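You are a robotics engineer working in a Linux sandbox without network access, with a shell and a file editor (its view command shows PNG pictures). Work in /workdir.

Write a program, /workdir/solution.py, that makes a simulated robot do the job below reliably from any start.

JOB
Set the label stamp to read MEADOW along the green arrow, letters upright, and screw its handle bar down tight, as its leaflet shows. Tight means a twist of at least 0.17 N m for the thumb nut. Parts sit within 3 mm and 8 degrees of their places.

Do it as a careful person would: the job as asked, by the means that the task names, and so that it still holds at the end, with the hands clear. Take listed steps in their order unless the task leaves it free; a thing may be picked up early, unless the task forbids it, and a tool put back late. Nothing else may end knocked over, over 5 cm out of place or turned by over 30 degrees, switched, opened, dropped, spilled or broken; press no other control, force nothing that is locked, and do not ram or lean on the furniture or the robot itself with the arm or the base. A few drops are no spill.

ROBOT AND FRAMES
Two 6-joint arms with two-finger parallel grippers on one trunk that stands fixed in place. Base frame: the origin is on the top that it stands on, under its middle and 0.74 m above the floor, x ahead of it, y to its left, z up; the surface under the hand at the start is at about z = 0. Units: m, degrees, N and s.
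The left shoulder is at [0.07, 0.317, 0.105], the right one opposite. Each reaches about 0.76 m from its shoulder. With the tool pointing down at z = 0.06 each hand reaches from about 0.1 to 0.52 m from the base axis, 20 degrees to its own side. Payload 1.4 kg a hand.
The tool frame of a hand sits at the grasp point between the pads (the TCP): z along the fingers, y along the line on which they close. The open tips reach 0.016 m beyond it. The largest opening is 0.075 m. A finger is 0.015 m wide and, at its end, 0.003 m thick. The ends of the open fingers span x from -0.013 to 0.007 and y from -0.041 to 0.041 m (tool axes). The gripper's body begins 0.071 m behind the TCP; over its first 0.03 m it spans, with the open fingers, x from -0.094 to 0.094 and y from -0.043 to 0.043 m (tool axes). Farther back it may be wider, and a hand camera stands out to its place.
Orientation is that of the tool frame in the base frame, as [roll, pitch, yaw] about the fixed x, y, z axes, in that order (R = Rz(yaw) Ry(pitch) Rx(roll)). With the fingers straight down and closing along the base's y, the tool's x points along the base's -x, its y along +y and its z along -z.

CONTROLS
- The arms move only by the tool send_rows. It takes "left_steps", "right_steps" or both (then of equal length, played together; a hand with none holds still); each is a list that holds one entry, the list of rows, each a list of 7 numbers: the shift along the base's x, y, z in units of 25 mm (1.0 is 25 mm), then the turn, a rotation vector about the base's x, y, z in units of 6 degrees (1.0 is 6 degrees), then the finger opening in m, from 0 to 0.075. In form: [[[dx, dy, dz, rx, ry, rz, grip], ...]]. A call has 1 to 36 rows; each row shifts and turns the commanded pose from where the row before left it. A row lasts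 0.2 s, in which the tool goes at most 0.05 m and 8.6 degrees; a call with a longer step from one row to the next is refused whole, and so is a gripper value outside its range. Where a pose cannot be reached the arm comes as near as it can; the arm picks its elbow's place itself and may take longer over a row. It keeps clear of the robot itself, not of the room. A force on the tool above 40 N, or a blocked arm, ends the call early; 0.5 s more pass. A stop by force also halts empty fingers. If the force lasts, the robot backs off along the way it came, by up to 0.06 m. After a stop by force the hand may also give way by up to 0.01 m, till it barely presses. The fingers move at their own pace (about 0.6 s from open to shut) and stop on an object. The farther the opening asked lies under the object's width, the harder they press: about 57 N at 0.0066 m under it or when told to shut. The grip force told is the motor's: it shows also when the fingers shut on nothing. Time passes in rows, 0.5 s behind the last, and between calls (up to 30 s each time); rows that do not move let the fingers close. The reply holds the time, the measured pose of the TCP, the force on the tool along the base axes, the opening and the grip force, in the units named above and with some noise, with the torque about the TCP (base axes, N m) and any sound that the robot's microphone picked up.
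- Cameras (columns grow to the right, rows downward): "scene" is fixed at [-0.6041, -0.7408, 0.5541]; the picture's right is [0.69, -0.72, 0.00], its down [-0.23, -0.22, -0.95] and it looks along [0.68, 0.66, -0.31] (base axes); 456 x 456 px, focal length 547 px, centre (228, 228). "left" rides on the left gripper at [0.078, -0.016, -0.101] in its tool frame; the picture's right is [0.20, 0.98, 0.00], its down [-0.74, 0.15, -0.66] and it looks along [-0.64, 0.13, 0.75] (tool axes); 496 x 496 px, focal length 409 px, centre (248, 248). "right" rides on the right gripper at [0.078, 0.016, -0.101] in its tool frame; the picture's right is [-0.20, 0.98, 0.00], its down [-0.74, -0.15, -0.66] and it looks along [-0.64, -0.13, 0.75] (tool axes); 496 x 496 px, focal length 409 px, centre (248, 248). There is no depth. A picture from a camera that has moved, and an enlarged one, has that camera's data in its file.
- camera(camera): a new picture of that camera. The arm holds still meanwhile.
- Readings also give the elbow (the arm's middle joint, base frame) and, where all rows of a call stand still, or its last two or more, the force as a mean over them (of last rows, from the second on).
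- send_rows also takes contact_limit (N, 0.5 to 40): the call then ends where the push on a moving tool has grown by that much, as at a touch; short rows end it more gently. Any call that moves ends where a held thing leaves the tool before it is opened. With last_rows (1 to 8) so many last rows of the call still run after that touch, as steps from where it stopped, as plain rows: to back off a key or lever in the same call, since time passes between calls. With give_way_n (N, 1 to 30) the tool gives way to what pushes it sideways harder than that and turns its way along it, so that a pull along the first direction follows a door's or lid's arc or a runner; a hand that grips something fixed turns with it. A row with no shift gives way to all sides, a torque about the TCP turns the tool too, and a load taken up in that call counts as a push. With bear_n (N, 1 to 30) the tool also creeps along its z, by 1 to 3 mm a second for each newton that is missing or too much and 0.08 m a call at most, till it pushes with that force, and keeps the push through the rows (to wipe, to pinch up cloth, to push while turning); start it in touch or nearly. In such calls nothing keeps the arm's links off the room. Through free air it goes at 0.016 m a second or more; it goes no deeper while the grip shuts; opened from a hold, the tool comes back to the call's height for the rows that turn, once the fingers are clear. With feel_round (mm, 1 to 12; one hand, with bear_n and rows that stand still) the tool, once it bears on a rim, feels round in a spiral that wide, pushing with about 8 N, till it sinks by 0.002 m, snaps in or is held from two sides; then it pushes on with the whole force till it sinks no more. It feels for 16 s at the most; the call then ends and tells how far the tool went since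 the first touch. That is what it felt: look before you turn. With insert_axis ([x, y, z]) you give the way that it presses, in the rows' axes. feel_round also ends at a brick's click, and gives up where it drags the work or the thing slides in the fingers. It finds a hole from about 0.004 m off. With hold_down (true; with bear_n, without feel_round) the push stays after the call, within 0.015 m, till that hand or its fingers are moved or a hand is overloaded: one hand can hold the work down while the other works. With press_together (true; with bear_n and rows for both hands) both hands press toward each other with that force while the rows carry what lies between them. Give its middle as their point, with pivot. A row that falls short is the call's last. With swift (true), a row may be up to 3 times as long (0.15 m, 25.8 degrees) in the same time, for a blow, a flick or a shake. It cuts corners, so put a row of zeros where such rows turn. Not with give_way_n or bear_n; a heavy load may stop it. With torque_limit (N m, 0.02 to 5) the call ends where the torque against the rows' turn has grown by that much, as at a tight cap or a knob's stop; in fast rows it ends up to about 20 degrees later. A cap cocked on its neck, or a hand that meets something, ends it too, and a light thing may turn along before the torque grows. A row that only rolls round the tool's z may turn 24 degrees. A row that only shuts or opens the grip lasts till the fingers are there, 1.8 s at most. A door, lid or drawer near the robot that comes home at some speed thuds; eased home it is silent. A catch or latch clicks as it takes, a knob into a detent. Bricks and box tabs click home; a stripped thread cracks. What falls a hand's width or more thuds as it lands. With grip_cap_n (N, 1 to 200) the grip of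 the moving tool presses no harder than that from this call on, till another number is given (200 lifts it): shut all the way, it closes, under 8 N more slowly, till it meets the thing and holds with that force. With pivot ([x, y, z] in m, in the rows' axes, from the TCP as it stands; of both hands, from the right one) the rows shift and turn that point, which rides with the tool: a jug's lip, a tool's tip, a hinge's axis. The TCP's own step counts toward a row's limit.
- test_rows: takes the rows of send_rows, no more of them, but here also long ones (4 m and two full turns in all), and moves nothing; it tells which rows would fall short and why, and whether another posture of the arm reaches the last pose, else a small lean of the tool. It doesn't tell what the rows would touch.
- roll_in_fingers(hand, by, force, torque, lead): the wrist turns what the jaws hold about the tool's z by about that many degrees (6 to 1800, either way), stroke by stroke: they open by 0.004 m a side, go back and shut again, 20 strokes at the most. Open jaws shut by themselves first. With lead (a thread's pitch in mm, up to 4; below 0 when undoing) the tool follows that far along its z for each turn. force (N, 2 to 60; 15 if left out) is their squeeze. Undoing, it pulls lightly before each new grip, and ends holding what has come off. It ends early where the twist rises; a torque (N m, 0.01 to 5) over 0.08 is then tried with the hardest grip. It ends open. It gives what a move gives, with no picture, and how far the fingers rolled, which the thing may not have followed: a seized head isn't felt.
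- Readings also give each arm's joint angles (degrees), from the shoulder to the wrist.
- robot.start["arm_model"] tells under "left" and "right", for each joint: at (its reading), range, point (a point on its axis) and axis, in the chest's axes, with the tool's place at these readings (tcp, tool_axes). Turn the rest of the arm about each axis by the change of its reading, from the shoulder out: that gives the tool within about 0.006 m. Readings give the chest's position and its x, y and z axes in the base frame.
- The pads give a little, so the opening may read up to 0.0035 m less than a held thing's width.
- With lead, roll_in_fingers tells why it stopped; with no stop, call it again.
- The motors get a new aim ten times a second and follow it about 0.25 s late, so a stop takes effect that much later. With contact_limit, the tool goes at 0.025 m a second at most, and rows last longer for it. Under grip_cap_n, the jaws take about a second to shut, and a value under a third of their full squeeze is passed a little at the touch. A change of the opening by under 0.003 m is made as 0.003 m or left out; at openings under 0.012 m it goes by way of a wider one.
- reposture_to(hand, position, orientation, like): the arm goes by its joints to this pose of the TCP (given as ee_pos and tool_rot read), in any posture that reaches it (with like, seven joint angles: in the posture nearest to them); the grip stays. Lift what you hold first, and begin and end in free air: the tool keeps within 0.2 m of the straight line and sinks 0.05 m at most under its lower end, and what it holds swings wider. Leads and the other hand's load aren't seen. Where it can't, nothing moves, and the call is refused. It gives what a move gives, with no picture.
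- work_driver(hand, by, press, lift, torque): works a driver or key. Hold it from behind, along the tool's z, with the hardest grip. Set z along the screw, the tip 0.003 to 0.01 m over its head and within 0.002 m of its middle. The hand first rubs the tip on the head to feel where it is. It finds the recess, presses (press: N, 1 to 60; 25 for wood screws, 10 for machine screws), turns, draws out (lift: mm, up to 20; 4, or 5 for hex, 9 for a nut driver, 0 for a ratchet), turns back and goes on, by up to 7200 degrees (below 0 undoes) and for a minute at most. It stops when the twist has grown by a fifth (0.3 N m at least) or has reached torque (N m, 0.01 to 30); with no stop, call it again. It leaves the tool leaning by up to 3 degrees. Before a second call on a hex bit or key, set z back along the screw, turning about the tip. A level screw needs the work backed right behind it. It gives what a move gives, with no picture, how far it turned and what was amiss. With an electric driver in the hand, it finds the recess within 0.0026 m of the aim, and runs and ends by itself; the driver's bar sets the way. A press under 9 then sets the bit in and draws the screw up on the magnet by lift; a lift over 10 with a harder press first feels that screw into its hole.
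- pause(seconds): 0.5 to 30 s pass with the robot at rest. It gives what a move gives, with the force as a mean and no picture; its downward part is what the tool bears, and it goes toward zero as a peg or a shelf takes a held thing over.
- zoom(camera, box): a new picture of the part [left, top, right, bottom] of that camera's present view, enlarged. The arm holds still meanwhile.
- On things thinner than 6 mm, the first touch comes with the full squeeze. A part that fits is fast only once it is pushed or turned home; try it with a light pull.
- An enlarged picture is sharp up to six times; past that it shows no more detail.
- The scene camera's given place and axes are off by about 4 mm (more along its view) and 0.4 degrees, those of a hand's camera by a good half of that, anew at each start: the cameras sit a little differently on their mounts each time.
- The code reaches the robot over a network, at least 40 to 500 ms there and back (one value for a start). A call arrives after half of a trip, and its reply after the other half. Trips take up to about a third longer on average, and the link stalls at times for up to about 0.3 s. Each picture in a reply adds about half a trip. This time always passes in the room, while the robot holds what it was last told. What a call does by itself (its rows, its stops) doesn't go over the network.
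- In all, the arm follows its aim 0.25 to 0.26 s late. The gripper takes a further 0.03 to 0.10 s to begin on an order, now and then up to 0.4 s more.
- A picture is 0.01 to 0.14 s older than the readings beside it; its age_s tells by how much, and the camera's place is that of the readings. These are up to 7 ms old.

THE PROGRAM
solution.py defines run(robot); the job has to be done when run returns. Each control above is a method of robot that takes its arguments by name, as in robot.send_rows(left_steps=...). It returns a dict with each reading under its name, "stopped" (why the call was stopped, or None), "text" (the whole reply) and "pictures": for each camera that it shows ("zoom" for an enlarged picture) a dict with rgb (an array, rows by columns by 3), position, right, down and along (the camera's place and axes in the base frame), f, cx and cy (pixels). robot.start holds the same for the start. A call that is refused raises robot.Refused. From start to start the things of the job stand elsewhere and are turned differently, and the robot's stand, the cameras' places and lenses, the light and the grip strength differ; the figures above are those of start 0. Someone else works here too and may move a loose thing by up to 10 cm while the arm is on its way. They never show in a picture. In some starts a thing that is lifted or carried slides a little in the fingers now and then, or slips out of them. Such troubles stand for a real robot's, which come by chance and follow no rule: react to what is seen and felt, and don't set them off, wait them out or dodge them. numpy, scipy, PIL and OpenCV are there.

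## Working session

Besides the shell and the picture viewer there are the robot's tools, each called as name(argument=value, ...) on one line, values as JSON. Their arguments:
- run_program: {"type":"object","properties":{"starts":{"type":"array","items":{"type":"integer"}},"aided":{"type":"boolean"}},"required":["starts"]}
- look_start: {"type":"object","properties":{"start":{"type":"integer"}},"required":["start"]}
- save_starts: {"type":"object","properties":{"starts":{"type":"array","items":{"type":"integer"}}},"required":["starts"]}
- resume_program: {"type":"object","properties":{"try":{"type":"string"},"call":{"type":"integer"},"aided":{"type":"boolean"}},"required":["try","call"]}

Start 0 reads:
t: 0.0
left_ee_pos: [0.2021, 0.6238, 0.1054]
left_tool_rot: [180.0, -0.7, -179.0]
left_contact_force: [-0.7, 0.2, -0.2]
left_wrist_torque: [0.0, 0.01, -0.02]
left_grip_width: 0.075
left_grasp_force: 0.2
left_joint angles: [-59.9, 23.0, 0.0, 81.4, 75.9, 90.6, -58.9]
left_elbow: [0.1221, 0.407, 0.3479]
right_ee_pos: [0.3991, -0.2933, 0.1217]
right_tool_rot: [179.2, -0.9, 179.7]
right_contact_force: [0.5, 0.5, -0.4]
right_wrist_torque: [0.02, -0.02, 0.0]
right_grip_width: 0.075
right_grasp_force: 0.1
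right_joint angles: [0.6, 25.9, 0.0, 73.6, 81.3, 89.1, 0.9]
right_elbow: [0.1952, -0.2992, 0.343]
chest position: [-0.0, 0.0001, 0.105]
chest axes: [[1.0, 0.0, 0.0], [0.0, 1.0, 0.0], [0.0, 0.0, 1.0]]
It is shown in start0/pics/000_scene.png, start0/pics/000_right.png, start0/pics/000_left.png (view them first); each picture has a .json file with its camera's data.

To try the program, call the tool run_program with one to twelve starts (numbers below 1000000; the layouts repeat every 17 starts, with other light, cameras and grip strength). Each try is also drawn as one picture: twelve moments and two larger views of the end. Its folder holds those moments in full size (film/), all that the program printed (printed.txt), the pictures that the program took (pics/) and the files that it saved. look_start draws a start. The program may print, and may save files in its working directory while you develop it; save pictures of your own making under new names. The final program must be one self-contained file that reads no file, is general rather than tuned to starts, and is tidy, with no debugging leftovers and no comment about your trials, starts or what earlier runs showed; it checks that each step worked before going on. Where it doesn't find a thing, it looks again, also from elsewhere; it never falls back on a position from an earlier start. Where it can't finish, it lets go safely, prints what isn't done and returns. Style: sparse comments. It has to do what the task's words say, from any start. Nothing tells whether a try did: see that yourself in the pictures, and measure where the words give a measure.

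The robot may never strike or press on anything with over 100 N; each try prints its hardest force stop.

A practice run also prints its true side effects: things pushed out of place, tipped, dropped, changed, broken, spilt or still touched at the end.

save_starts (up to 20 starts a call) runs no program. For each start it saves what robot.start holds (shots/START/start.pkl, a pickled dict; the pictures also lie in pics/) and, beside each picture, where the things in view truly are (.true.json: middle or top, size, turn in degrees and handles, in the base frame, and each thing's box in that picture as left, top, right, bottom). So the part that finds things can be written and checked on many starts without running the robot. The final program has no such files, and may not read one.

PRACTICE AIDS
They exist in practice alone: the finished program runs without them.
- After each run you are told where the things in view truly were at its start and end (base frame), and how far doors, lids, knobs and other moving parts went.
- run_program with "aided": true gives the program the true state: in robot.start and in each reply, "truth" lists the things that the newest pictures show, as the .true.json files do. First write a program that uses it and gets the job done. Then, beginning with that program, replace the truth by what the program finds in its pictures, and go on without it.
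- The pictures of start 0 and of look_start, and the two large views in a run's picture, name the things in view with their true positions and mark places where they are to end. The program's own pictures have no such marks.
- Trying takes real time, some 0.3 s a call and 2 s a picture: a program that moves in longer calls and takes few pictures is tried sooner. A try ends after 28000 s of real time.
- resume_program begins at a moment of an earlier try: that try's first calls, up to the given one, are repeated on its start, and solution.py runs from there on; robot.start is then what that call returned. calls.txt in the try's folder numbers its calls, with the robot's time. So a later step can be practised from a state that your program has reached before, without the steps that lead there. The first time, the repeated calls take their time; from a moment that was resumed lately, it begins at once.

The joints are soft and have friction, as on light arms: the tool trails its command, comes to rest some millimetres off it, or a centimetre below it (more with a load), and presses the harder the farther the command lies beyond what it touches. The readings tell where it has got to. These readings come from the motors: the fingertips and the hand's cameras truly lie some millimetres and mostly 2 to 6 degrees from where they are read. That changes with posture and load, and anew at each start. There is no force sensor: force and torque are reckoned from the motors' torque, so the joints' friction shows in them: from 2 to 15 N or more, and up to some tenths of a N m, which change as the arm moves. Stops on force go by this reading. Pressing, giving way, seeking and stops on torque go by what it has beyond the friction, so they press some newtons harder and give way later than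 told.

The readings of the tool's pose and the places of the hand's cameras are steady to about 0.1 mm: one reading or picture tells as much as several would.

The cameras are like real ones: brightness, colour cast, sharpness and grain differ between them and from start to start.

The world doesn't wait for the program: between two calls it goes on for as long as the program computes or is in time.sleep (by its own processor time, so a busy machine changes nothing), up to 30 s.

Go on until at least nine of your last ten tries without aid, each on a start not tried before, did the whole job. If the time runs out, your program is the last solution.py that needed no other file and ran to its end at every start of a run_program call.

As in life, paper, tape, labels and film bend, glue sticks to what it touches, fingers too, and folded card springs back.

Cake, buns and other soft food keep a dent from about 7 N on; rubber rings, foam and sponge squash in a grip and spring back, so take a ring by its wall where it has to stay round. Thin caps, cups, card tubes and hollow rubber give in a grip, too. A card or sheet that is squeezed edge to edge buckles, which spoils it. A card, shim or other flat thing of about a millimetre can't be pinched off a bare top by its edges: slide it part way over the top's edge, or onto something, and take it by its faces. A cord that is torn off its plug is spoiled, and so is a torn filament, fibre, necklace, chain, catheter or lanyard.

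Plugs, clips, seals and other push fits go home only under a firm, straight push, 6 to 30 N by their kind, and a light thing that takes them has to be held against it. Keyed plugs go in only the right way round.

```bash
cd /workdir; ls -laR . | head -50; cat start0/pics/*.json
```

```text
.:
total 16
drwxr-xr-x  4 agent agent 4096 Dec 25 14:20 .
drwxr-xr-x 22 root  root  4096 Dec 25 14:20 ..
drwxr-xr-x  2 agent agent 4096 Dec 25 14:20 pics
drwxr-xr-x  3 agent agent 4096 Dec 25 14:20 start0

./pics:
total 8
drwxr-xr-x 2 agent agent 4096 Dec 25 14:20 .
drwxr-xr-x 4 agent agent 4096 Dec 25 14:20 ..

./start0:
total 12
drwxr-xr-x 3 agent agent 4096 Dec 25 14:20 .
drwxr-xr-x 4 agent agent 4096 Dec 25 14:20 ..
drwxr-xr-x 2 agent agent 4096 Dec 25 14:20 pics

./start0/pics:
total 944
drwxr-xr-x 2 agent agent   4096 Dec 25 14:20 .
drwxr-xr-x 3 agent agent   4096 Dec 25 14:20 ..
-rw-r--r-- 1 agent agent    198 Jan  1  1970 000_left.json
-rw-r--r-- 1 agent agent 247126 Jan  1  1970 000_left.png
-rw-r--r-- 1 agent agent    197 Jan  1  1970 000_right.json
-rw-r--r-- 1 agent agent 337700 Jan  1  1970 000_right.png
-rw-r--r-- 1 agent agent    200 Jan  1  1970 000_scene.json
-rw-r--r-- 1 agent agent 353731 Jan  1  1970 000_scene.png
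{"position": [0.1258, 0.6069, 0.2065], "right": [-0.2197, 0.9756, 0.0019], "down": [0.7444, 0.1664, 0.6467], "along": [0.6307, 0.1435, -0.7627], "f": 409.4, "cx": 248.0, "cy": 248.0, "age_s": 0.024}{"position": [0.3227, -0.2781, 0.2232], "right": [0.208, 0.978, 0.0099], "down": [0.7484, -0.1657, 0.6422], "along": [0.6299, -0.1261, -0.7664], "f": 409.4, "cx": 248.0, "cy": 248.0, "age_s": 0.05}{"position": [-0.6041, -0.7408, 0.5541], "right": [0.6931, -0.7209, 0.0], "down": [-0.2259, -0.2172, -0.9496], "along": [0.6846, 0.6582, -0.3134], "f": 547.0, "cx": 228.0, "cy": 228.0, "age_s": 0.072}
```

View /workdir/start0/pics/000_scene.png

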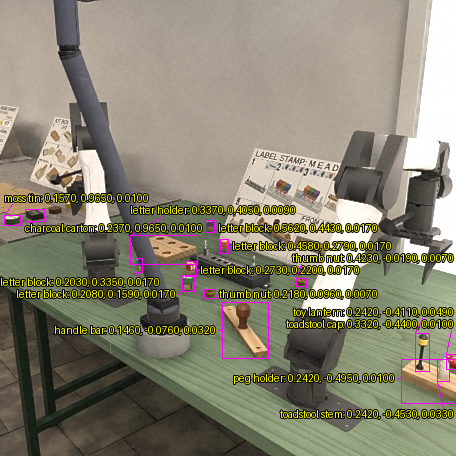

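View /workdir/start0/pics/000_right.png

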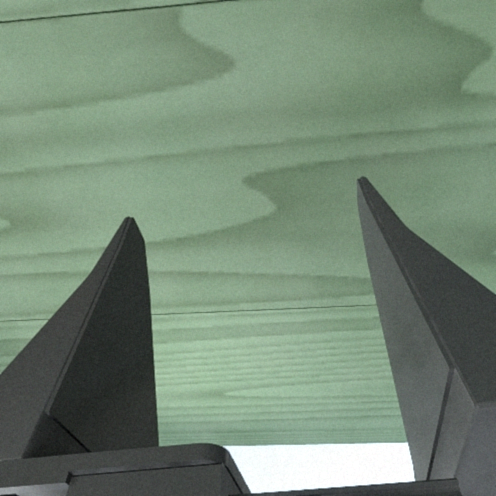

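View /workdir/start0/pics/000_left.png

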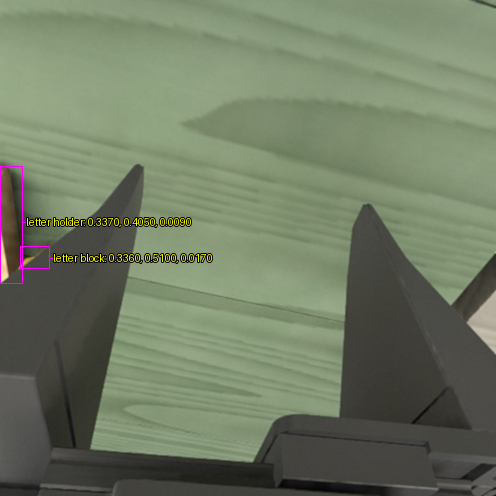

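save_starts(starts=[0,1,2,3,4,5,6,7,8,9,10,11,12,13,14,15,16])

```text
shots/0: start.pkl, pics/000_scene.true.json, pics/000_right.true.json, pics/000_left.true.json
shots/1: start.pkl, pics/000_scene.true.json, pics/000_right.true.json, pics/000_left.true.json
shots/2: start.pkl, pics/000_scene.true.json, pics/000_right.true.json, pics/000_left.true.json
shots/3: start.pkl, pics/000_scene.true.json, pics/000_right.true.json, pics/000_left.true.json
shots/4: start.pkl, pics/000_scene.true.json, pics/000_right.true.json, pics/000_left.true.json
shots/5: start.pkl, pics/000_scene.true.json, pics/000_right.true.json, pics/000_left.true.json
shots/6: start.pkl, pics/000_scene.true.json, pics/000_right.true.json, pics/000_left.true.json
shots/7: start.pkl, pics/000_scene.true.json, pics/000_right.true.json, pics/000_left.true.json
shots/8: start.pkl, pics/000_scene.true.json, pics/000_right.true.json, pics/000_left.true.json
shots/9: start.pkl, pics/000_scene.true.json, pics/000_right.true.json, pics/000_left.true.json
shots/10: start.pkl, pics/000_scene.true.json, pics/000_right.true.json, pics/000_left.true.json
shots/11: start.pkl, pics/000_scene.true.json, pics/000_right.true.json, pics/000_left.true.json
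shots/12: start.pkl, pics/000_scene.true.json, pics/000_right.true.json, pics/000_left.true.json
shots/13: start.pkl, pics/000_scene.true.json, pics/000_right.true.json, pics/000_left.true.json
shots/14: start.pkl, pics/000_scene.true.json, pics/000_right.true.json, pics/000_left.true.json
shots/15: start.pkl, pics/000_scene.true.json, pics/000_right.true.json, pics/000_left.true.json
shots/16: start.pkl, pics/000_scene.true.json, pics/000_right.true.json, pics/000_left.true.json
```

look_start(start=1)

```text
t: 0.0
left_ee_pos: [0.398, 0.2934, 0.1132]
left_tool_rot: [-179.2, -0.4, -179.5]
left_contact_force: [0.6, -0.2, 0.5]
left_wrist_torque: [0.03, 0.02, 0.0]
left_grip_width: 0.075
left_grasp_force: 0.1
left_joint angles: [0.6, 25.0, 0.0, 76.7, 78.7, 89.2, 1.1]
left_elbow: [0.192, 0.2991, 0.344]
right_ee_pos: [0.3979, -0.2935, 0.1216]
right_tool_rot: [179.2, -1.1, 179.6]
right_contact_force: [-0.2, 0.8, 0.8]
right_wrist_torque: [-0.02, 0.02, -0.03]
right_grip_width: 0.075
right_grasp_force: 0.1
right_joint angles: [0.6, 25.8, 0.0, 73.8, 81.5, 89.2, 1.0]
right_elbow: [0.1953, -0.2989, 0.343]
chest position: [0.0, 0.0, 0.105]
chest axes: [[1.0, 0.0, 0.0], [0.0, 1.0, 0.0], [0.0, 0.0, 1.0]]
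pictures: runs/002_start1/pics/000_scene.png, runs/002_start1/pics/000_right.png, runs/002_start1/pics/000_left.png
```

```bash
cd /workdir; python3 -c "
import json
for f in ['scene','left','right']:
    d=json.load(open('shots/0/pics/000_%s.true.json'%f))
    print(f); 
    for x in (d if isinstance(d,list) else d.items()): print(x)
"
python3 -c "
import pickle
d=pickle.load(open('shots/0/start.pkl','rb'))
for k,v in d.items():
    if k!='pictures': print(k,v)
print(d['pictures']['scene'].keys())
"; nproc; free -g; python3 -V; pip list 2>/dev/null
```

```text
scene
('time_s', 0.0)
('things', [{'name': 'letter block', 'centre': [0.273, 0.22, 0.017], 'size': [0.02, 0.024, 0.034], 'yaw': -10.0, 'tilt': 0, 'foot_top_z': [0.0, 0.034], 'box': [185, 261, 196, 276]}, {'name': 'letter block', 'centre': [0.336, 0.51, 0.017], 'size': [0.02, 0.024, 0.034], 'yaw': 122.0, 'tilt': 0, 'foot_top_z': [0.0, 0.034]}, {'name': 'letter block', 'centre': [0.203, 0.335, 0.017], 'size': [0.02, 0.024, 0.034], 'yaw': -111.0, 'tilt': 0, 'foot_top_z': [0.0, 0.034], 'box': [135, 258, 142, 272]}, {'name': 'letter block', 'centre': [0.458, 0.279, 0.017], 'size': [0.02, 0.024, 0.034], 'yaw': 119.0, 'tilt': 0, 'foot_top_z': [0.0, 0.034], 'box': [220, 239, 228, 253]}, {'name': 'letter block', 'centre': [0.208, 0.159, 0.017], 'size': [0.02, 0.024, 0.034], 'yaw': -146.0, 'tilt': 0, 'foot_top_z': [0.0, 0.034], 'box': [182, 275, 194, 291]}, {'name': 'letter block', 'centre': [0.562, 0.443, 0.017], 'size': [0.02, 0.024, 0.034], 'yaw': -125.0, 'tilt': 0, 'foot_top_z': [0.0, 0.034], 'box': [205, 220, 214, 232]}, {'name': 'handle bar', 'centre': [0.146, -0.076, 0.032], 'size': [0.2, 0.03, 0.064], 'yaw': 62.0, 'tilt': 0, 'foot_top_z': [0.0, 0.064], 'box': [222, 302, 268, 358]}, {'name': 'thumb nut', 'centre':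 [0.218, 0.096, 0.007], 'size': [0.024, 0.024, 0.014], 'yaw': -93.0, 'tilt': 0, 'foot_top_z': [0.0, 0.014], 'box': [204, 289, 215, 298]}, {'name': 'thumb nut', 'centre': [0.423, -0.019, 0.007], 'size': [0.024, 0.024, 0.014], 'yaw': 94.0, 'tilt': 0, 'foot_top_z': [0.0, 0.014], 'box': [296, 278, 306, 286]}, {'name': 'toadstool cap', 'centre': [0.332, -0.44, 0.01], 'size': [0.032, 0.032, 0.019], 'yaw': -90.0, 'tilt': 0, 'foot_top_z': [0.0, 0.019], 'box': [446, 354, 456, 369]}, {'name': 'toy lantern', 'centre': [0.242, -0.411, 0.049], 'size': [0.016, 0.016, 0.08], 'yaw': -90.0, 'tilt': 0, 'foot_top_z': [0.009, 0.089], 'box': [415, 333, 429, 371]}, {'name': 'toadstool stem', 'centre': [0.242, -0.453, 0.033], 'size': [0.017, 0.017, 0.047], 'yaw': -90.0, 'tilt': 0, 'foot_top_z': [0.009, 0.056], 'box': [437, 359, 449, 381]}, {'name': 'letter holder', 'centre': [0.337, 0.405, 0.009], 'size': [0.156, 0.116, 0.018], 'yaw': -90.0, 'tilt': 0, 'foot_top_z': [0.0, 0.018], 'box': [130, 235, 197, 264]}, {'name': 'peg holder', 'centre': [0.242, -0.495, 0.01], 'size': [0.21, 0.05, 0.02], 'yaw': -90.0, 'tilt': 0, 'foot_top_z': [0.0, 0.02], 'box': [401, 359, 456, 403]}, {'name': 'charcoal carton', 'centre': [0.237, 0.965, 0.01], 'size': [0.06, 0.04, 0.02], 'yaw': -96.0, 'tilt': 0, 'foot_top_z': [0.0, 0.02], 'box': [25, 209, 44, 221]}, {'name': 'moss tin', 'centre': [0.157, 0.965, 0.01], 'size': [0.049, 0.049, 0.02], 'yaw': -70.0, 'tilt': 0, 'foot_top_z': [0.0, 0.02], 'box': [4, 215, 20, 225]}])
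left
('time_s', 0.0)
('things', [{'name': 'letter block', 'centre': [0.273, 0.22, 0.017], 'size': [0.02, 0.024, 0.034], 'yaw': -10.0, 'tilt': 0, 'foot_top_z': [0.0, 0.034]}, {'name': 'letter block', 'centre': [0.336, 0.51, 0.017], 'size': [0.02, 0.024, 0.034], 'yaw': 122.0, 'tilt': 0, 'foot_top_z': [0.0, 0.034], 'box': [20, 246, 49, 268]}, {'name': 'letter block', 'centre': [0.203, 0.335, 0.017], 'size': [0.02, 0.024, 0.034], 'yaw': -111.0, 'tilt': 0, 'foot_top_z': [0.0, 0.034]}, {'name': 'letter block', 'centre': [0.458, 0.279, 0.017], 'size': [0.02, 0.024, 0.034], 'yaw': 119.0, 'tilt': 0, 'foot_top_z': [0.0, 0.034]}, {'name': 'letter block', 'centre': [0.208, 0.159, 0.017], 'size': [0.02, 0.024, 0.034], 'yaw': -146.0, 'tilt': 0, 'foot_top_z': [0.0, 0.034]}, {'name': 'letter block', 'centre': [0.562, 0.443, 0.017], 'size': [0.02, 0.024, 0.034], 'yaw': -125.0, 'tilt': 0, 'foot_top_z': [0.0, 0.034]}, {'name': 'handle bar', 'centre': [0.146, -0.076, 0.032], 'size': [0.2, 0.03, 0.064], 'yaw': 62.0, 'tilt': 0, 'foot_top_z': [0.0, 0.064]}, {'name': 'thumb nut', 'centre': [0.218, 0.096, 0.007], 'size': [0.024, 0.024, 0.014], 'yaw': -93.0, 'tilt': 0, 'foot_top_z': [0.0, 0.014]}, {'name': 'thumb nut', 'centre': [0.423, -0.019, 0.007], 'size': [0.024, 0.024, 0.014], 'yaw': 94.0, 'tilt': 0, 'foot_top_z': [0.0, 0.014]}, {'name': 'toadstool cap', 'centre': [0.332, -0.44, 0.01], 'size': [0.032, 0.032, 0.019], 'yaw': -90.0, 'tilt': 0, 'foot_top_z': [0.0, 0.019]}, {'name': 'toy lantern', 'centre': [0.242, -0.411, 0.049], 'size': [0.016, 0.016, 0.08], 'yaw': -90.0, 'tilt': 0, 'foot_top_z': [0.009, 0.089]}, {'name': 'toadstool stem', 'centre': [0.242, -0.453, 0.033], 'size': [0.017, 0.017, 0.047], 'yaw': -90.0, 'tilt': 0, 'foot_top_z': [0.009, 0.056]}, {'name': 'letter holder', 'centre':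 [0.337, 0.405, 0.009], 'size': [0.156, 0.116, 0.018], 'yaw': -90.0, 'tilt': 0, 'foot_top_z': [0.0, 0.018], 'box': [0, 166, 22, 283]}, {'name': 'peg holder', 'centre': [0.242, -0.495, 0.01], 'size': [0.21, 0.05, 0.02], 'yaw': -90.0, 'tilt': 0, 'foot_top_z': [0.0, 0.02]}, {'name': 'charcoal carton', 'centre': [0.237, 0.965, 0.01], 'size': [0.06, 0.04, 0.02], 'yaw': -96.0, 'tilt': 0, 'foot_top_z': [0.0, 0.02]}, {'name': 'moss tin', 'centre': [0.157, 0.965, 0.01], 'size': [0.049, 0.049, 0.02], 'yaw': -70.0, 'tilt': 0, 'foot_top_z': [0.0, 0.02]}])
right
('time_s', 0.0)
('things', [{'name': 'letter block', 'centre': [0.273, 0.22, 0.017], 'size': [0.02, 0.024, 0.034], 'yaw': -10.0, 'tilt': 0, 'foot_top_z': [0.0, 0.034]}, {'name': 'letter block', 'centre': [0.336, 0.51, 0.017], 'size': [0.02, 0.024, 0.034], 'yaw': 122.0, 'tilt': 0, 'foot_top_z': [0.0, 0.034]}, {'name': 'letter block', 'centre': [0.203, 0.335, 0.017], 'size': [0.02, 0.024, 0.034], 'yaw': -111.0, 'tilt': 0, 'foot_top_z': [0.0, 0.034]}, {'name': 'letter block', 'centre': [0.458, 0.279, 0.017], 'size': [0.02, 0.024, 0.034], 'yaw': 119.0, 'tilt': 0, 'foot_top_z': [0.0, 0.034]}, {'name': 'letter block', 'centre': [0.208, 0.159, 0.017], 'size': [0.02, 0.024, 0.034], 'yaw': -146.0, 'tilt': 0, 'foot_top_z': [0.0, 0.034]}, {'name': 'letter block', 'centre': [0.562, 0.443, 0.017], 'size': [0.02, 0.024, 0.034], 'yaw': -125.0, 'tilt': 0, 'foot_top_z': [0.0, 0.034]}, {'name': 'handle bar', 'centre': [0.146, -0.076, 0.032], 'size': [0.2, 0.03, 0.064], 'yaw': 62.0, 'tilt': 0, 'foot_top_z': [0.0, 0.064]}, {'name': 'thumb nut', 'centre': [0.218, 0.096, 0.007], 'size': [0.024, 0.024, 0.014], 'yaw': -93.0, 'tilt': 0, 'foot_top_z': [0.0, 0.014]}, {'name': 'thumb nut', 'centre': [0.423, -0.019, 0.007], 'size': [0.024, 0.024, 0.014],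 'yaw': 94.0, 'tilt': 0, 'foot_top_z': [0.0, 0.014]}, {'name': 'toadstool cap', 'centre': [0.332, -0.44, 0.01], 'size': [0.032, 0.032, 0.019], 'yaw': -90.0, 'tilt': 0, 'foot_top_z': [0.0, 0.019]}, {'name': 'toy lantern', 'centre': [0.242, -0.411, 0.049], 'size': [0.016, 0.016, 0.08], 'yaw': -90.0, 'tilt': 0, 'foot_top_z': [0.009, 0.089]}, {'name': 'toadstool stem', 'centre': [0.242, -0.453, 0.033], 'size': [0.017, 0.017, 0.047], 'yaw': -90.0, 'tilt': 0, 'foot_top_z': [0.009, 0.056]}, {'name': 'letter holder', 'centre': [0.337, 0.405, 0.009], 'size': [0.156, 0.116, 0.018], 'yaw': -90.0, 'tilt': 0, 'foot_top_z': [0.0, 0.018]}, {'name': 'peg holder', 'centre': [0.242, -0.495, 0.01], 'size': [0.21, 0.05, 0.02], 'yaw': -90.0, 'tilt': 0, 'foot_top_z': [0.0, 0.02]}, {'name': 'charcoal carton', 'centre': [0.237, 0.965, 0.01], 'size': [0.06, 0.04, 0.02], 'yaw': -96.0, 'tilt': 0, 'foot_top_z': [0.0, 0.02]}, {'name': 'moss tin', 'centre': [0.157, 0.965, 0.01], 'size': [0.049, 0.049, 0.02], 'yaw': -70.0, 'tilt': 0, 'foot_top_z': [0.0, 0.02]}])
stopped None
text t: 0.0
left_ee_pos: [0.2021, 0.6238, 0.1054]
left_tool_rot: [180.0, -0.7, -179.0]
left_contact_force: [-0.7, 0.2, -0.2]
left_wrist_torque: [0.0, 0.01, -0.02]
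left_grip_width: 0.075
left_grasp_force: 0.2
left_joint angles: [-59.9, 23.0, 0.0, 81.4, 75.9, 90.6, -58.9]
left_elbow: [0.1221, 0.407, 0.3479]
right_ee_pos: [0.3991, -0.2933, 0.1217]
right_tool_rot: [179.2, -0.9, 179.7]
right_contact_force: [0.5, 0.5, -0.4]
right_wrist_torque: [0.02, -0.02, 0.0]
right_grip_width: 0.075
right_grasp_force: 0.1
right_joint angles: [0.6, 25.9, 0.0, 73.6, 81.3, 89.1, 0.9]
right_elbow: [0.1952, -0.2992, 0.343]
chest position: [-0.0, 0.0001, 0.105]
chest axes: [[1.0, 0.0, 0.0], [0.0, 1.0, 0.0], [0.0, 0.0, 1.0]]
t 0.0
left_ee_pos [0.2021, 0.6238, 0.1054]
left_tool_rot [180.0, -0.7, -179.0]
left_contact_force [-0.7, 0.2, -0.2]
left_wrist_torque [0.0, 0.01, -0.02]
left_grip_width 0.075
left_grasp_force 0.2
left_joint angles [-59.9, 23.0, 0.0, 81.4, 75.9, 90.6, -58.9]
left_elbow [0.1221, 0.407, 0.3479]
right_ee_pos [0.3991, -0.2933, 0.1217]
right_tool_rot [179.2, -0.9, 179.7]
right_contact_force [0.5, 0.5, -0.4]
right_wrist_torque [0.02, -0.02, 0.0]
right_grip_width 0.075
right_grasp_force 0.1
right_joint angles [0.6, 25.9, 0.0, 73.6, 81.3, 89.1, 0.9]
right_elbow [0.1952, -0.2992, 0.343]
chest position [-0.0, 0.0001, 0.105]
chest axes [[1.0, 0.0, 0.0], [0.0, 1.0, 0.0], [0.0, 0.0, 1.0]]
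arm_model {'left': {'at': [-59.89, 23.05, 0.0, 81.36, 75.95, 90.62, -58.88], 'range': [[-148.0, 173.0], [-88.0, 118.0], [0.0, 0.0], [2.0, 175.0], [-88.0, 88.0], [2.0, 178.0], [-118.0, 118.0]], 'point': [[0.06, 0.3, -0.0409], [0.0701, 0.3173, 0.0], [0.0701, 0.3173, 0.0], [0.1219, 0.4067, 0.243], [0.2485, 0.6249, 0.2401], [0.268, 0.6587, 0.1659], [0.2478, 0.6245, 0.1308]], 'axis': [[0.0, 0.0, -1.0], [-0.865, 0.5017, 0.0], [0.0, 0.0, 0.0], [-0.865, 0.5017, 0.0], [-0.865, 0.5017, 0.0], [0.5017, 0.865, -0.0061], [0.0125, -0.0001, 0.9999]], 'slides': [False, False, False, False, False, False, False], 'tcp': [0.2021, 0.6237, 0.0004], 'tool_axes': [[-0.9998, -0.0175, 0.0124], [-0.0175, 0.9998, 0.0003], [-0.0125, 0.0001, -0.9999]]}, 'right': {'at': [0.6, 25.9, 0.0, 73.64, 81.33, 89.14, 0.86], 'range': [[-148.0, 173.0], [-88.0, 118.0], [0.0, 0.0], [2.0, 175.0], [-88.0, 88.0], [2.0, 178.0], [-118.0, 118.0]], 'point': [[0.06, -0.3, -0.0409], [0.08, -0.2998, 0.0], [0.08, -0.2998, 0.0], [0.1953, -0.2986, 0.2375], [0.4469, -0.2959, 0.2561], [0.4852, -0.2956, 0.1815], [0.4452, -0.2954, 0.1468]], 'axis': [[0.0, 0.0, 1.0], [-0.0104, 0.9999, 0.0], [0.0, 0.0, 0.0], [-0.0104, 0.9999, 0.0], [-0.0104, 0.9999, 0.0], [-0.9998, -0.0104, 0.0152], [-0.0153, 0.0149, -0.9998]], 'slides': [False, False, False, False, False, False, False], 'tcp': [0.3992, -0.2933, 0.0165], 'tool_axes': [[-0.9999, 0.0046, 0.0154], [0.0048, 0.9999, 0.0148], [-0.0153, 0.0149, -0.9998]]}}
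dict_keys(['position', 'right', 'down', 'along', 'f', 'cx', 'cy', 'age_s', 'rgb'])
2
               total        used        free      shared  buff/cache   available
Mem:               3           0           3           0           0           3
Swap:              0           0           0
Python 3.13.15
```

View /workdir/runs/002_start1/pics/000_scene.png

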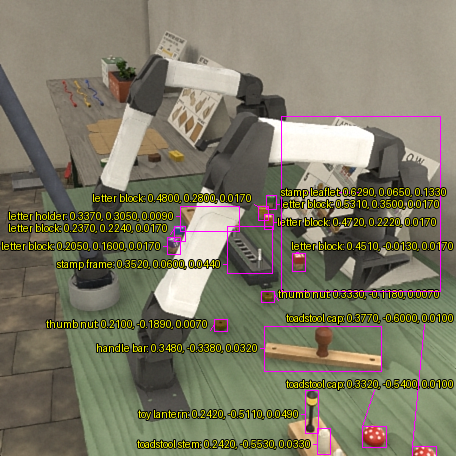

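```bash
cd /workdir; cat > tab.py <<'E'
import json,pickle,glob,numpy as np
for s in range(17):
    T={}
    for f in ['scene','left','right']:
        d=json.load(open(f'shots/{s}/pics/000_{f}.true.json'))
        for x in d['things']:
            T[(x['name'],tuple(x['centre']))]=x
    d=pickle.load(open(f'shots/{s}/start.pkl','rb'))
    print('== start',s,'L',d['left_ee_pos'],'R',d['right_ee_pos'],'cam',d['pictures']['scene']['position'],d['pictures']['scene']['f'],d['pictures']['scene']['rgb'].shape,d['pictures']['left']['f'],d['pictures']['left']['rgb'].shape, d['chest position'])
    for k,x in T.items():
        print('  ',x['name'],x['centre'],x['size'],x['yaw'],x['tilt'],{a:b for a,b in x.items() if a not in('name','centre','size','yaw','tilt','box','foot_top_z')})
E
python3 tab.py | head -150
python3 - <<'E'
import pickle,numpy as np,cv2
ims=[pickle.load(open(f'/workdir/shots/{s}/start.pkl','rb'))['pictures']['scene']['rgb'] for s in range(17)]
ims=[cv2.resize(i,(456,456)) for i in ims]
ims+= [ims[0]*0]
cv2.imwrite('/workdir/m1.png',np.vstack([np.hstack(ims[i*3:i*3+3]) for i in range(3)])[...,::-1])
cv2.imwrite('/workdir/m2.png',np.vstack([np.hstack(ims[9+i*3:9+i*3+3]) for i in range(3)])[...,::-1])
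E
```

```text
== start 0 L [0.2021, 0.6238, 0.1054] R [0.3991, -0.2933, 0.1217] cam [-0.6041 -0.7408  0.5541] 547.0 (456, 456, 3) 409.4 (496, 496, 3) [-0.0, 0.0001, 0.105]
   letter block [0.273, 0.22, 0.017] [0.02, 0.024, 0.034] -10.0 0 {}
   letter block [0.336, 0.51, 0.017] [0.02, 0.024, 0.034] 122.0 0 {}
   letter block [0.203, 0.335, 0.017] [0.02, 0.024, 0.034] -111.0 0 {}
   letter block [0.458, 0.279, 0.017] [0.02, 0.024, 0.034] 119.0 0 {}
   letter block [0.208, 0.159, 0.017] [0.02, 0.024, 0.034] -146.0 0 {}
   letter block [0.562, 0.443, 0.017] [0.02, 0.024, 0.034] -125.0 0 {}
   handle bar [0.146, -0.076, 0.032] [0.2, 0.03, 0.064] 62.0 0 {}
   thumb nut [0.218, 0.096, 0.007] [0.024, 0.024, 0.014] -93.0 0 {}
   thumb nut [0.423, -0.019, 0.007] [0.024, 0.024, 0.014] 94.0 0 {}
   toadstool cap [0.332, -0.44, 0.01] [0.032, 0.032, 0.019] -90.0 0 {}
   toy lantern [0.242, -0.411, 0.049] [0.016, 0.016, 0.08] -90.0 0 {}
   toadstool stem [0.242, -0.453, 0.033] [0.017, 0.017, 0.047] -90.0 0 {}
   letter holder [0.337, 0.405, 0.009] [0.156, 0.116, 0.018] -90.0 0 {}
   peg holder [0.242, -0.495, 0.01] [0.21, 0.05, 0.02] -90.0 0 {}
   charcoal carton [0.237, 0.965, 0.01] [0.06, 0.04, 0.02] -96.0 0 {}
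   moss tin [0.157, 0.965, 0.01] [0.049, 0.049, 0.02] -70.0 0 {}
== start 1 L [0.398, 0.2934, 0.1132] R [0.3979, -0.2935, 0.1216] cam [-0.097  -1.1545  0.6576] 626.4 (456, 456, 3) 409.4 (496, 496, 3) [0.0, 0.0, 0.105]
   letter block [0.451, -0.013, 0.017] [0.02, 0.024, 0.034] 80.0 0 {}
   letter block [0.48, 0.28, 0.017] [0.02, 0.024, 0.034] 85.0 0 {}
   letter block [0.237, 0.224, 0.017] [0.02, 0.024, 0.034] 69.0 0 {}
   letter block [0.472, 0.222, 0.017] [0.02, 0.024, 0.034] 166.0 0 {}
   letter block [0.531, 0.35, 0.017] [0.02, 0.024, 0.034] -127.0 0 {}
   letter block [0.205, 0.16, 0.017] [0.02, 0.024, 0.034] 27.0 0 {}
   handle bar [0.348, -0.338, 0.032] [0.2, 0.03, 0.064] 150.0 0 {}
   thumb nut [0.333, -0.118, 0.007] [0.024, 0.024, 0.014] -135.0 0 {}
   thumb nut [0.21, -0.189, 0.007] [0.024, 0.024, 0.014] 148.0 0 {}
   letter holder [0.337, 0.305, 0.009] [0.156, 0.116, 0.018] -90.0 0 {}
   stamp frame [0.352, 0.06, 0.044] [0.2, 0.044, 0.055] -90.0 0 {}
   toy lantern [0.242, -0.511, 0.049] [0.016, 0.016, 0.08] -90.0 0 {}
   toadstool cap [0.332, -0.54, 0.01] [0.032, 0.032, 0.019] -90.0 0 {}
   toadstool stem [0.242, -0.553, 0.033] [0.017, 0.017, 0.047] -90.0 0 {}
   stamp leaflet [0.629, 0.065, 0.133] [0.42, 0.193, 0.265] -89.0 0 {}
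   toadstool cap [0.377, -0.6, 0.01] [0.032, 0.032, 0.019] -90.0 0 {}
== start 2 L [0.3972, 0.2931, 0.1121] R [0.398, -0.2939, 0.1212] cam [ 0.0447 -0.949   0.4079] 520.0 (456, 456, 3) 409.4 (496, 496, 3) [-0.0, 0.0, 0.1049]
   letter block [0.205, 0.003, 0.017] [0.02, 0.024, 0.034] 96.0 0 {}
   letter block [0.46, 0.027, 0.017] [0.02, 0.024, 0.034] 151.0 0 {}
   letter block [0.236, -0.105, 0.017] [0.02, 0.024, 0.034] -167.0 0 {}
   letter block [0.426, 0.115, 0.017] [0.02, 0.024, 0.034] -166.0 0 {}
   letter block [0.448, 0.171, 0.017] [0.02, 0.024, 0.034] -62.0 0 {}
   letter block [0.257, 0.024, 0.017] [0.02, 0.024, 0.034] 179.0 0 {}
   handle bar [0.268, -0.411, 0.032] [0.2, 0.03, 0.064] 102.0 0 {}
   thumb nut [0.278, -0.226, 0.007] [0.024, 0.024, 0.014] 141.0 0 {}
   thumb nut [0.485, -0.295, 0.007] [0.024, 0.024, 0.014] 165.0 0 {}
   letter holder [0.337, 0.205, 0.009] [0.156, 0.116, 0.018] -90.0 0 {}
   stamp frame [0.352, -0.04, 0.044] [0.2, 0.044, 0.055] -90.0 0 {}
   stamp leaflet [0.615, -0.042, 0.133] [0.42, 0.193, 0.265] -88.0 0 {}
   toy lantern [0.242, -0.611, 0.049] [0.016, 0.016, 0.08] -90.0 0 {}
== start 3 L [0.3977, 0.293, 0.1125] R [0.3991, -0.294, 0.1209] cam [-0.327   1.0682  0.6025] 604.9 (456, 456, 3) 409.4 (496, 496, 3) [-0.0001, 0.0, 0.105]
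   letter block [0.222, 0.006, 0.017] [0.02, 0.024, 0.034] -42.0 0 {}
   letter block [0.426, -0.045, 0.017] [0.02, 0.024, 0.034] 150.0 0 {}
   letter block [0.435, 0.194, 0.017] [0.02, 0.024, 0.034] -25.0 0 {}
   letter block [0.504, 0.286, 0.017] [0.02, 0.024, 0.034] -177.0 0 {}
   letter block [0.207, 0.236, 0.017] [0.02, 0.024, 0.034] -161.0 0 {}
   letter block [0.382, 0.4, 0.017] [0.02, 0.024, 0.034] 54.0 0 {}
   handle bar [0.162, -0.215, 0.032] [0.2, 0.03, 0.064] 89.0 0 {}
   thumb nut [0.446, 0.04, 0.007] [0.024, 0.024, 0.014] -173.0 0 {}
   letter holder [0.337, 0.205, 0.009] [0.156, 0.116, 0.018] -90.0 0 {}
   stamp frame [0.352, -0.04, 0.044] [0.2, 0.044, 0.055] -90.0 0 {}
   stamp leaflet [0.591, 0.013, 0.133] [0.42, 0.193, 0.265] -93.0 0 {}
   toadstool cap [0.332, -0.64, 0.01] [0.032, 0.032, 0.019] -90.0 0 {}
   toadstool cap [0.377, -0.7, 0.01] [0.032, 0.032, 0.019] -90.0 0 {}
   peg holder [0.242, -0.695, 0.01] [0.21, 0.05, 0.02] -90.0 0 {}
== start 4 L [0.3986, 0.2937, 0.1126] R [0.3985, -0.2941, 0.1212] cam [-0.7121  0.7029  0.6793] 626.4 (456, 456, 3) 409.4 (496, 496, 3) [-0.0001, 0.0001, 0.105]
   letter block [0.074, 0.039, 0.017] [0.02, 0.024, 0.034] 114.0 0 {}
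   letter block [0.474, 0.0, 0.017] [0.02, 0.024, 0.034] -84.0 0 {}
   letter block [0.243, -0.062, 0.017] [0.02, 0.024, 0.034] -130.0 0 {}
   letter block [0.43, 0.234, 0.017] [0.02, 0.024, 0.034] 133.0 0 {}
   letter block [0.442, -0.112, 0.017] [0.02, 0.024, 0.034] -101.0 0 {}
   letter block [0.278, 0.003, 0.017] [0.02, 0.024, 0.034] 155.0 0 {}
   handle bar [0.416, -0.305, 0.032] [0.2, 0.03, 0.064] -110.0 0 {}
   thumb nut [0.228, -0.143, 0.007] [0.024, 0.024, 0.014] -105.0 0 {}
   thumb nut [0.195, -0.025, 0.007] [0.024, 0.024, 0.014] 72.0 0 {}
   letter holder [0.337, 0.155, 0.009] [0.156, 0.116, 0.018] -90.0 0 {}
   stamp frame [0.352, -0.09, 0.044] [0.2, 0.044, 0.055] -90.0 0 {}
   stamp leaflet [0.619, -0.123, 0.133] [0.42, 0.193, 0.265] -86.0 0 {}
   toy lantern [0.242, -0.661, 0.049] [0.016, 0.016, 0.08] -90.0 0 {}
   toadstool cap [0.332, -0.69, 0.01] [0.032, 0.032, 0.019] -90.0 0 {}
   toadstool stem [0.242, -0.703, 0.033] [0.017, 0.017, 0.047] -90.0 0 {}
== start 5 L [0.3982, 0.2925, 0.1124] R [0.3984, -0.2943, 0.1215] cam [ 0.0347 -0.219   1.0263] 547.0 (456, 456, 3) 409.4 (496, 496, 3) [0.0001, 0.0001, 0.1052]
   letter block [0.389, 0.112, 0.017] [0.02, 0.024, 0.034] -179.0 0 {}
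   letter block [0.125, 0.169, 0.017] [0.02, 0.024, 0.034] 179.0 0 {}
   letter block [0.177, 0.073, 0.017] [0.02, 0.024, 0.034] 81.0 0 {}
   letter block [0.404, 0.003, 0.017] [0.02, 0.024, 0.034] 74.0 0 {}
   letter block [0.376, 0.389, 0.017] [0.02, 0.024, 0.034] 3.0 0 {}
   letter block [0.394, 0.046, 0.017] [0.02, 0.024, 0.034] 97.0 0 {}
   handle bar [0.302, -0.242, 0.032] [0.2, 0.03, 0.064] 100.0 0 {}
   thumb nut [0.229, -0.208, 0.007] [0.024, 0.024, 0.014] -63.0 0 {}
   thumb nut [0.224, 0.135, 0.007] [0.024, 0.024, 0.014] -151.0 0 {}
   letter holder [0.287, 0.305, 0.009] [0.156, 0.116, 0.018] -90.0 0 {}
   stamp frame [0.302, 0.06, 0.044] [0.2, 0.044, 0.055] -90.0 0 {}
   stamp leaflet [0.56, 0.014, 0.133] [0.42, 0.193, 0.265] -89.0 0 {}
== start 6 L [0.3981, 0.2933, 0.1116] R [0.3999, -0.2948, 0.1212] cam [-0.3146  0.5822  0.4796] 384.0 (456, 456, 3) 409.4 (496, 496, 3) [0.0001, 0.0, 0.105]
   letter block [0.109, -0.066, 0.017] [0.02, 0.024, 0.034] -3.0 0 {}
   letter block [0.207, -0.165, 0.017] [0.02, 0.024, 0.034] -139.0 0 {}
   letter block [0.435, -0.297, 0.017] [0.02, 0.024, 0.034] -108.0 0 {}
   letter block [0.271, -0.098, 0.017] [0.02, 0.024, 0.034] -180.0 0 {}
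   letter block [0.221, -0.062, 0.017] [0.02, 0.024, 0.034] 97.0 0 {}
   letter block [0.464, -0.142, 0.017] [0.02, 0.024, 0.034] 165.0 0 {}
   handle bar [0.189, -0.445, 0.032] [0.2, 0.03, 0.064] 147.0 0 {}
   thumb nut [0.232, -0.256, 0.007] [0.024, 0.024, 0.014] 146.0 0 {}
   thumb nut [0.31, -0.293, 0.007] [0.024, 0.024, 0.014] 140.0 0 {}
   stamp frame [0.352, -0.14, 0.044] [0.2, 0.044, 0.055] -90.0 0 {}
   letter holder [0.337, 0.105, 0.009] [0.156, 0.116, 0.018] -90.0 0 {}
   stamp leaflet [0.629, -0.182, 0.133] [0.42, 0.193, 0.265] -90.0 0 {}
== start 7 L [0.398, 0.2935, 0.1081] R [0.3984, -0.2942, 0.1212] cam [-0.6232  0.6717  0.6391] 587.6 (456, 456, 3) 409.4 (496, 496, 3) [-0.0001, 0.0001, 0.1049]
   letter block [0.535, 0.213, 0.017] [0.02, 0.024, 0.034] -43.0 0 {}
   letter block [0.445, -0.011, 0.017] [0.02, 0.024, 0.034] 63.0 0 {}
   letter block [0.276, -0.081, 0.017] [0.02, 0.024, 0.034] -127.0 0 {}
   letter block [0.366, 0.279, 0.017] [0.02, 0.024, 0.034] 11.0 0 {}
   letter block [0.203, 0.071, 0.017] [0.02, 0.024, 0.034] 158.0 0 {}
   letter block [0.163, -0.069, 0.017] [0.02, 0.024, 0.034] 23.0 0 {}
   handle bar [0.196, -0.2, 0.032] [0.2, 0.03, 0.064] -19.0 0 {}
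   thumb nut [0.432, -0.184, 0.007] [0.024, 0.024, 0.014] -36.0 0 {}
   thumb nut [0.366, -0.358, 0.007] [0.024, 0.024, 0.014] -108.0 0 {}
   letter holder [0.337, 0.155, 0.009] [0.156, 0.116, 0.018] -90.0 0 {}
   stamp frame [0.352, -0.09, 0.044] [0.2, 0.044, 0.055] -90.0 0 {}
   stamp leaflet [0.608, -0.058, 0.133] [0.42, 0.193, 0.265] -80.0 0 {}
   toy lantern [0.242, -0.661, 0.049] [0.016, 0.016, 0.08] -90.0 0 {}
   toadstool cap [0.332, -0.69, 0.01] [0.032, 0.032, 0.019] -90.0 0 {}
   toadstool stem [0.242, -0.703, 0.033] [0.017, 0.017, 0.047] -90.0 0 {}
== start 8 L [0.397, 0.2934, 0.1188] R [0.3983, -0.2937, 0.1223] cam [-0.275  -1.0789  0.4829] 626.4 (456, 456, 3) 409.4 (496, 496, 3) [0.0001, 0.0001, 0.1051]
   letter block [0.395, 0.147, 0.017] [0.02, 0.024, 0.034] 164.0 0 {}
   letter block [0.397, 0.069, 0.017] [0.02, 0.024, 0.034] 77.0 0 {}
   letter block [0.146, 0.286, 0.017] [0.02, 0.024, 0.034] -30.0 0 {}
   letter block [0.173, 0.073, 0.017] [0.02, 0.024, 0.034] -130.0 0 {}
   letter block [0.205, 0.386, 0.017] [0.02, 0.024, 0.034] 82.0 0 {}
   handle bar [0.119, 0.044, 0.032] [0.2, 0.03, 0.064] 89.0 0 {}
   thumb nut [0.368, -0.214, 0.007] [0.024, 0.024, 0.014] 152.0 0 {}
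   thumb nut [0.264, -0.329, 0.007] [0.024, 0.024, 0.014] 130.0 0 {}
   letter holder [0.287, 0.255, 0.009] [0.156, 0.116, 0.018] -90.0 0 {}
   stamp leaflet [0.562, 0.064, 0.133] [0.42, 0.193, 0.265] -88.0 0 {}
   stamp frame [0.302, 0.01, 0.044] [0.2, 0.044, 0.055] -90.0 0 {}
   toy lantern [0.192, -0.561, 0.049] [0.016, 0.016, 0.08] -90.0 0 {}
   toadstool stem [0.192, -0.603, 0.033] [0.017, 0.017, 0.047] -90.0 0 {}
   peg holder [0.192, -0.645, 0.01] [0.21, 0.05, 0.02] -90.0 0 {}
== start 9 L [0.3975, 0.293, 0.113] R [0.3989, -0.2934, 0.1214] cam [-0.2591  0.6003  0.5763] 459.8 (456, 456, 3) 409.4 (496, 496, 3) [0.0001, 0.0001, 0.1049]
   letter block [0.39, 0.292, 0.017] [0.02, 0.024, 0.034] 2.0 0 {}
   letter block [0.172, 0.006, 0.017] [0.02, 0.024, 0.034] 19.0 0 {}
   letter block [0.256, 0.269, 0.017] [0.02, 0.024, 0.034] 72.0 0 {}
   letter block [0.232, 0.084, 0.017] [0.02, 0.024, 0.034] 14.0 0 {}
   letter block [0.323, 0.303, 0.017] [0.02, 0.024, 0.034] 169.0 0 {}
   letter block [0.426, -0.082, 0.017] [0.02, 0.024, 0.034] 163.0 0 {}
   handle bar [0.379, -0.48, 0.032] [0.2, 0.03, 0.064] 143.0 0 {}
   thumb nut [0.274, 0.014, 0.007] [0.024, 0.024, 0.014] 77.0 0 {}
   thumb nut [0.234, -0.255, 0.007] [0.024, 0.024, 0.014] 152.0 0 {}
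   letter holder [0.337, 0.155, 0.009] [0.156, 0.116, 0.018] -90.0 0 {}
   stamp frame [0.352, -0.09, 0.044] [0.2, 0.044, 0.055] -90.0 0 {}
   stamp leaflet [0.567, 0.002, 0.133] [0.42, 0.193, 0.265] -88.0 0 {}
   toadstool stem [0.242, -0.703, 0.033] [0.017, 0.017, 0.047] -90.0 0 {}Exception ignored on flushing sys.stdout:
BrokenPipeError: [Errno 32] Broken pipe
```

```bash
cd /workdir; python3 tab.py | tail -n +151 | grep -v -e toad -e lantern -e "peg h" | sed 's/\[0.02, 0.024, 0.034\]//; s/ 0 {}//'
```

```text
== start 10 L [0.3976, 0.2931, 0.1129] R [0.3985, -0.2932, 0.1212] cam [ 0.0185 -0.8297  0.502 ] 577.4 (456, 456, 3) 409.4 (496, 496, 3) [-0.0, 0.0001, 0.105]
   letter block [0.469, 0.242, 0.017]  -24.0
   letter block [0.281, -0.007, 0.017]  39.0
   letter block [0.469, -0.09, 0.017]  -147.0
   letter block [0.264, -0.093, 0.017]  -79.0
   letter block [0.162, 0.138, 0.017]  -73.0
   letter block [0.547, 0.24, 0.017]  -11.0
   handle bar [0.394, -0.308, 0.032] [0.2, 0.03, 0.064] -15.0
   thumb nut [0.411, -0.028, 0.007] [0.024, 0.024, 0.014] 27.0
   letter holder [0.337, 0.205, 0.009] [0.156, 0.116, 0.018] -90.0
   stamp frame [0.352, -0.04, 0.044] [0.2, 0.044, 0.055] -90.0
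   stamp leaflet [0.612, -0.011, 0.133] [0.42, 0.193, 0.265] -87.0
== start 11 L [0.3983, 0.2942, 0.1126] R [0.3976, -0.2951, 0.121] cam [-0.1057 -0.2478  1.3568] 626.4 (456, 456, 3) 409.4 (496, 496, 3) [-0.0, 0.0002, 0.1051]
   letter block [0.136, 0.234, 0.017]  4.0
   letter block [0.492, 0.084, 0.017]  -109.0
   letter block [0.458, 0.25, 0.017]  3.0
   letter block [0.435, 0.43, 0.017]  -5.0
   letter block [0.254, 0.138, 0.017]  23.0
   letter block [0.224, -0.008, 0.017]  31.0
   handle bar [0.223, -0.195, 0.032] [0.2, 0.03, 0.064] -19.0
   thumb nut [0.452, -0.027, 0.007] [0.024, 0.024, 0.014] 178.0
   thumb nut [0.379, -0.114, 0.007] [0.024, 0.024, 0.014] -32.0
   letter holder [0.337, 0.305, 0.009] [0.156, 0.116, 0.018] -90.0
   stamp frame [0.352, 0.06, 0.044] [0.2, 0.044, 0.055] -90.0
   stamp leaflet [0.637, 0.014, 0.133] [0.42, 0.193, 0.265] -91.0
== start 12 L [0.3972, 0.2935, 0.1131] R [0.3986, -0.2937, 0.1218] cam [-0.0218 -0.923   0.4029] 455.0 (456, 456, 3) 409.4 (496, 496, 3) [0.0001, 0.0002, 0.1049]
   letter block [0.176, 0.205, 0.017]  129.0
   letter block [0.263, -0.014, 0.017]  -140.0
   letter block [0.228, -0.129, 0.017]  17.0
   letter block [0.443, 0.042, 0.017]  22.0
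   letter block [0.228, 0.022, 0.01]  21.0 90 {}
   letter block [0.448, -0.097, 0.017]  131.0
   handle bar [0.463, -0.318, 0.032] [0.2, 0.03, 0.064] -103.0
   thumb nut [0.33, -0.339, 0.007] [0.024, 0.024, 0.014] -121.0
   thumb nut [0.275, -0.431, 0.007] [0.024, 0.024, 0.014] -32.0
   stamp frame [0.352, -0.14, 0.044] [0.2, 0.044, 0.055] -90.0
   letter holder [0.333, 0.099, 0.009] [0.156, 0.116, 0.018] -93.0
   stamp leaflet [0.617, -0.17, 0.133] [0.42, 0.193, 0.265] -92.0
   coir tablet [0.317, 0.67, 0.01] [0.044, 0.044, 0.019] -90.0
   charcoal carton [0.237, 0.665, 0.01] [0.06, 0.04, 0.02] -96.0
== start 13 L [0.3977, 0.2939, 0.1036] R [0.3965, -0.2941, 0.1242] cam [-0.107  -1.3532  0.3763] 626.4 (456, 456, 3) 409.4 (496, 496, 3) [0.0002, -0.0, 0.1051]
   letter block [0.436, 0.177, 0.017]  23.0
   letter block [0.528, 0.117, 0.017]  20.0
   letter block [0.421, -0.113, 0.017]  -14.0
   letter block [0.275, 0.034, 0.017]  -44.0
   letter block [0.27, -0.013, 0.017]  -109.0
   handle bar [0.189, -0.49, 0.032] [0.2, 0.03, 0.064] 45.0
   thumb nut [0.204, -0.011, 0.007] [0.024, 0.024, 0.014] -175.0
   thumb nut [0.199, -0.351, 0.007] [0.024, 0.024, 0.014] -93.0
   letter holder [0.337, 0.155, 0.009] [0.156, 0.116, 0.018] -90.0
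   stamp frame [0.352, -0.09, 0.044] [0.2, 0.044, 0.055] -90.0
   stamp leaflet [0.631, -0.149, 0.133] [0.42, 0.193, 0.265] -86.0
   plant feed carton [0.392, 0.715, 0.01] [0.066, 0.03, 0.02] -82.0
== start 14 L [0.3972, 0.2932, 0.112] R [0.3996, -0.2941, 0.1212] cam [-0.8354  0.0147  0.6534] 502.6 (456, 456, 3) 409.4 (496, 496, 3) [0.0001, -0.0002, 0.105]
   letter block [0.226, 0.202, 0.017]  89.0
   letter block [0.354, -0.2, 0.017]  -38.0
   letter block [0.591, -0.209, 0.017]  -158.0
   letter block [0.114, -0.07, 0.017]  140.0
   letter block [0.249, -0.119, 0.017]  145.0
   letter block [0.172, -0.134, 0.017]  43.0
   handle bar [0.439, -0.447, 0.032] [0.2, 0.03, 0.064] -75.0
   thumb nut [0.505, -0.318, 0.007] [0.024, 0.024, 0.014] 120.0
   thumb nut [0.558, -0.259, 0.007] [0.024, 0.024, 0.014] 177.0
   stamp frame [0.419, -0.133, 0.044] [0.2, 0.044, 0.055] -45.0
   letter holder [0.235, 0.03, 0.009] [0.156, 0.116, 0.018] -45.0
   stamp leaflet [0.648, 0.007, 0.133] [0.42, 0.193, 0.265] -48.0
== start 15 L [0.3977, 0.2928, 0.1129] R [0.3981, -0.2934, 0.1213] cam [-0.1374 -0.8861  0.476 ] 442.0 (456, 456, 3) 409.4 (496, 496, 3) [-0.0001, 0.0001, 0.105]
   letter block [0.352, 0.276, 0.017]  -43.0
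   letter block [0.523, 0.238, 0.017]  61.0
   letter block [0.226, 0.281, 0.017]  55.0
   letter block [0.534, 0.163, 0.017]  -33.0
   letter block [0.446, 0.027, 0.017]  133.0
   letter block [0.304, -0.178, 0.017]  -169.0
   handle bar [0.305, -0.344, 0.032] [0.2, 0.03, 0.064] 11.0
   thumb nut [0.435, -0.185, 0.007] [0.024, 0.024, 0.014] 21.0
   thumb nut [0.406, -0.471, 0.007] [0.024, 0.024, 0.014] -26.0
   letter holder [0.337, 0.155, 0.009] [0.156, 0.116, 0.018] -90.0
   stamp frame [0.352, -0.09, 0.044] [0.2, 0.044, 0.055] -90.0
   stamp leaflet [0.64, -0.082, 0.133] [0.42, 0.193, 0.265] -91.0
   plant feed carton [0.392, 0.715, 0.01] [0.066, 0.03, 0.02] -82.0
   coir tablet [0.317, 0.72, 0.01] [0.044, 0.044, 0.019] -90.0
== start 16 L [0.3969, 0.2937, 0.1124] R [0.3984, -0.2945, 0.1213] cam [ 0.1697 -0.8588  0.3977] 563.8 (456, 456, 3) 409.4 (496, 496, 3) [0.0, -0.0001, 0.105]
   letter block [0.209, 0.34, 0.017]  -81.0
   letter block [0.441, 0.45, 0.017]  98.0
   letter block [0.239, -0.017, 0.017]  -38.0
   letter block [0.227, 0.124, 0.017]  176.0
   letter block [0.437, 0.265, 0.017]  -37.0
   letter block [0.178, 0.021, 0.017]  -36.0
   handle bar [0.312, -0.315, 0.032] [0.2, 0.03, 0.064] -27.0
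   thumb nut [0.162, -0.157, 0.007] [0.024, 0.024, 0.014] -23.0
   thumb nut [0.428, -0.012, 0.007] [0.024, 0.024, 0.014] 152.0
   letter holder [0.337, 0.305, 0.009] [0.156, 0.116, 0.018] -90.0
   stamp leaflet [0.602, 0.158, 0.133] [0.42, 0.193, 0.265] -79.0
   stamp frame [0.352, 0.06, 0.044] [0.2, 0.044, 0.055] -90.0
```

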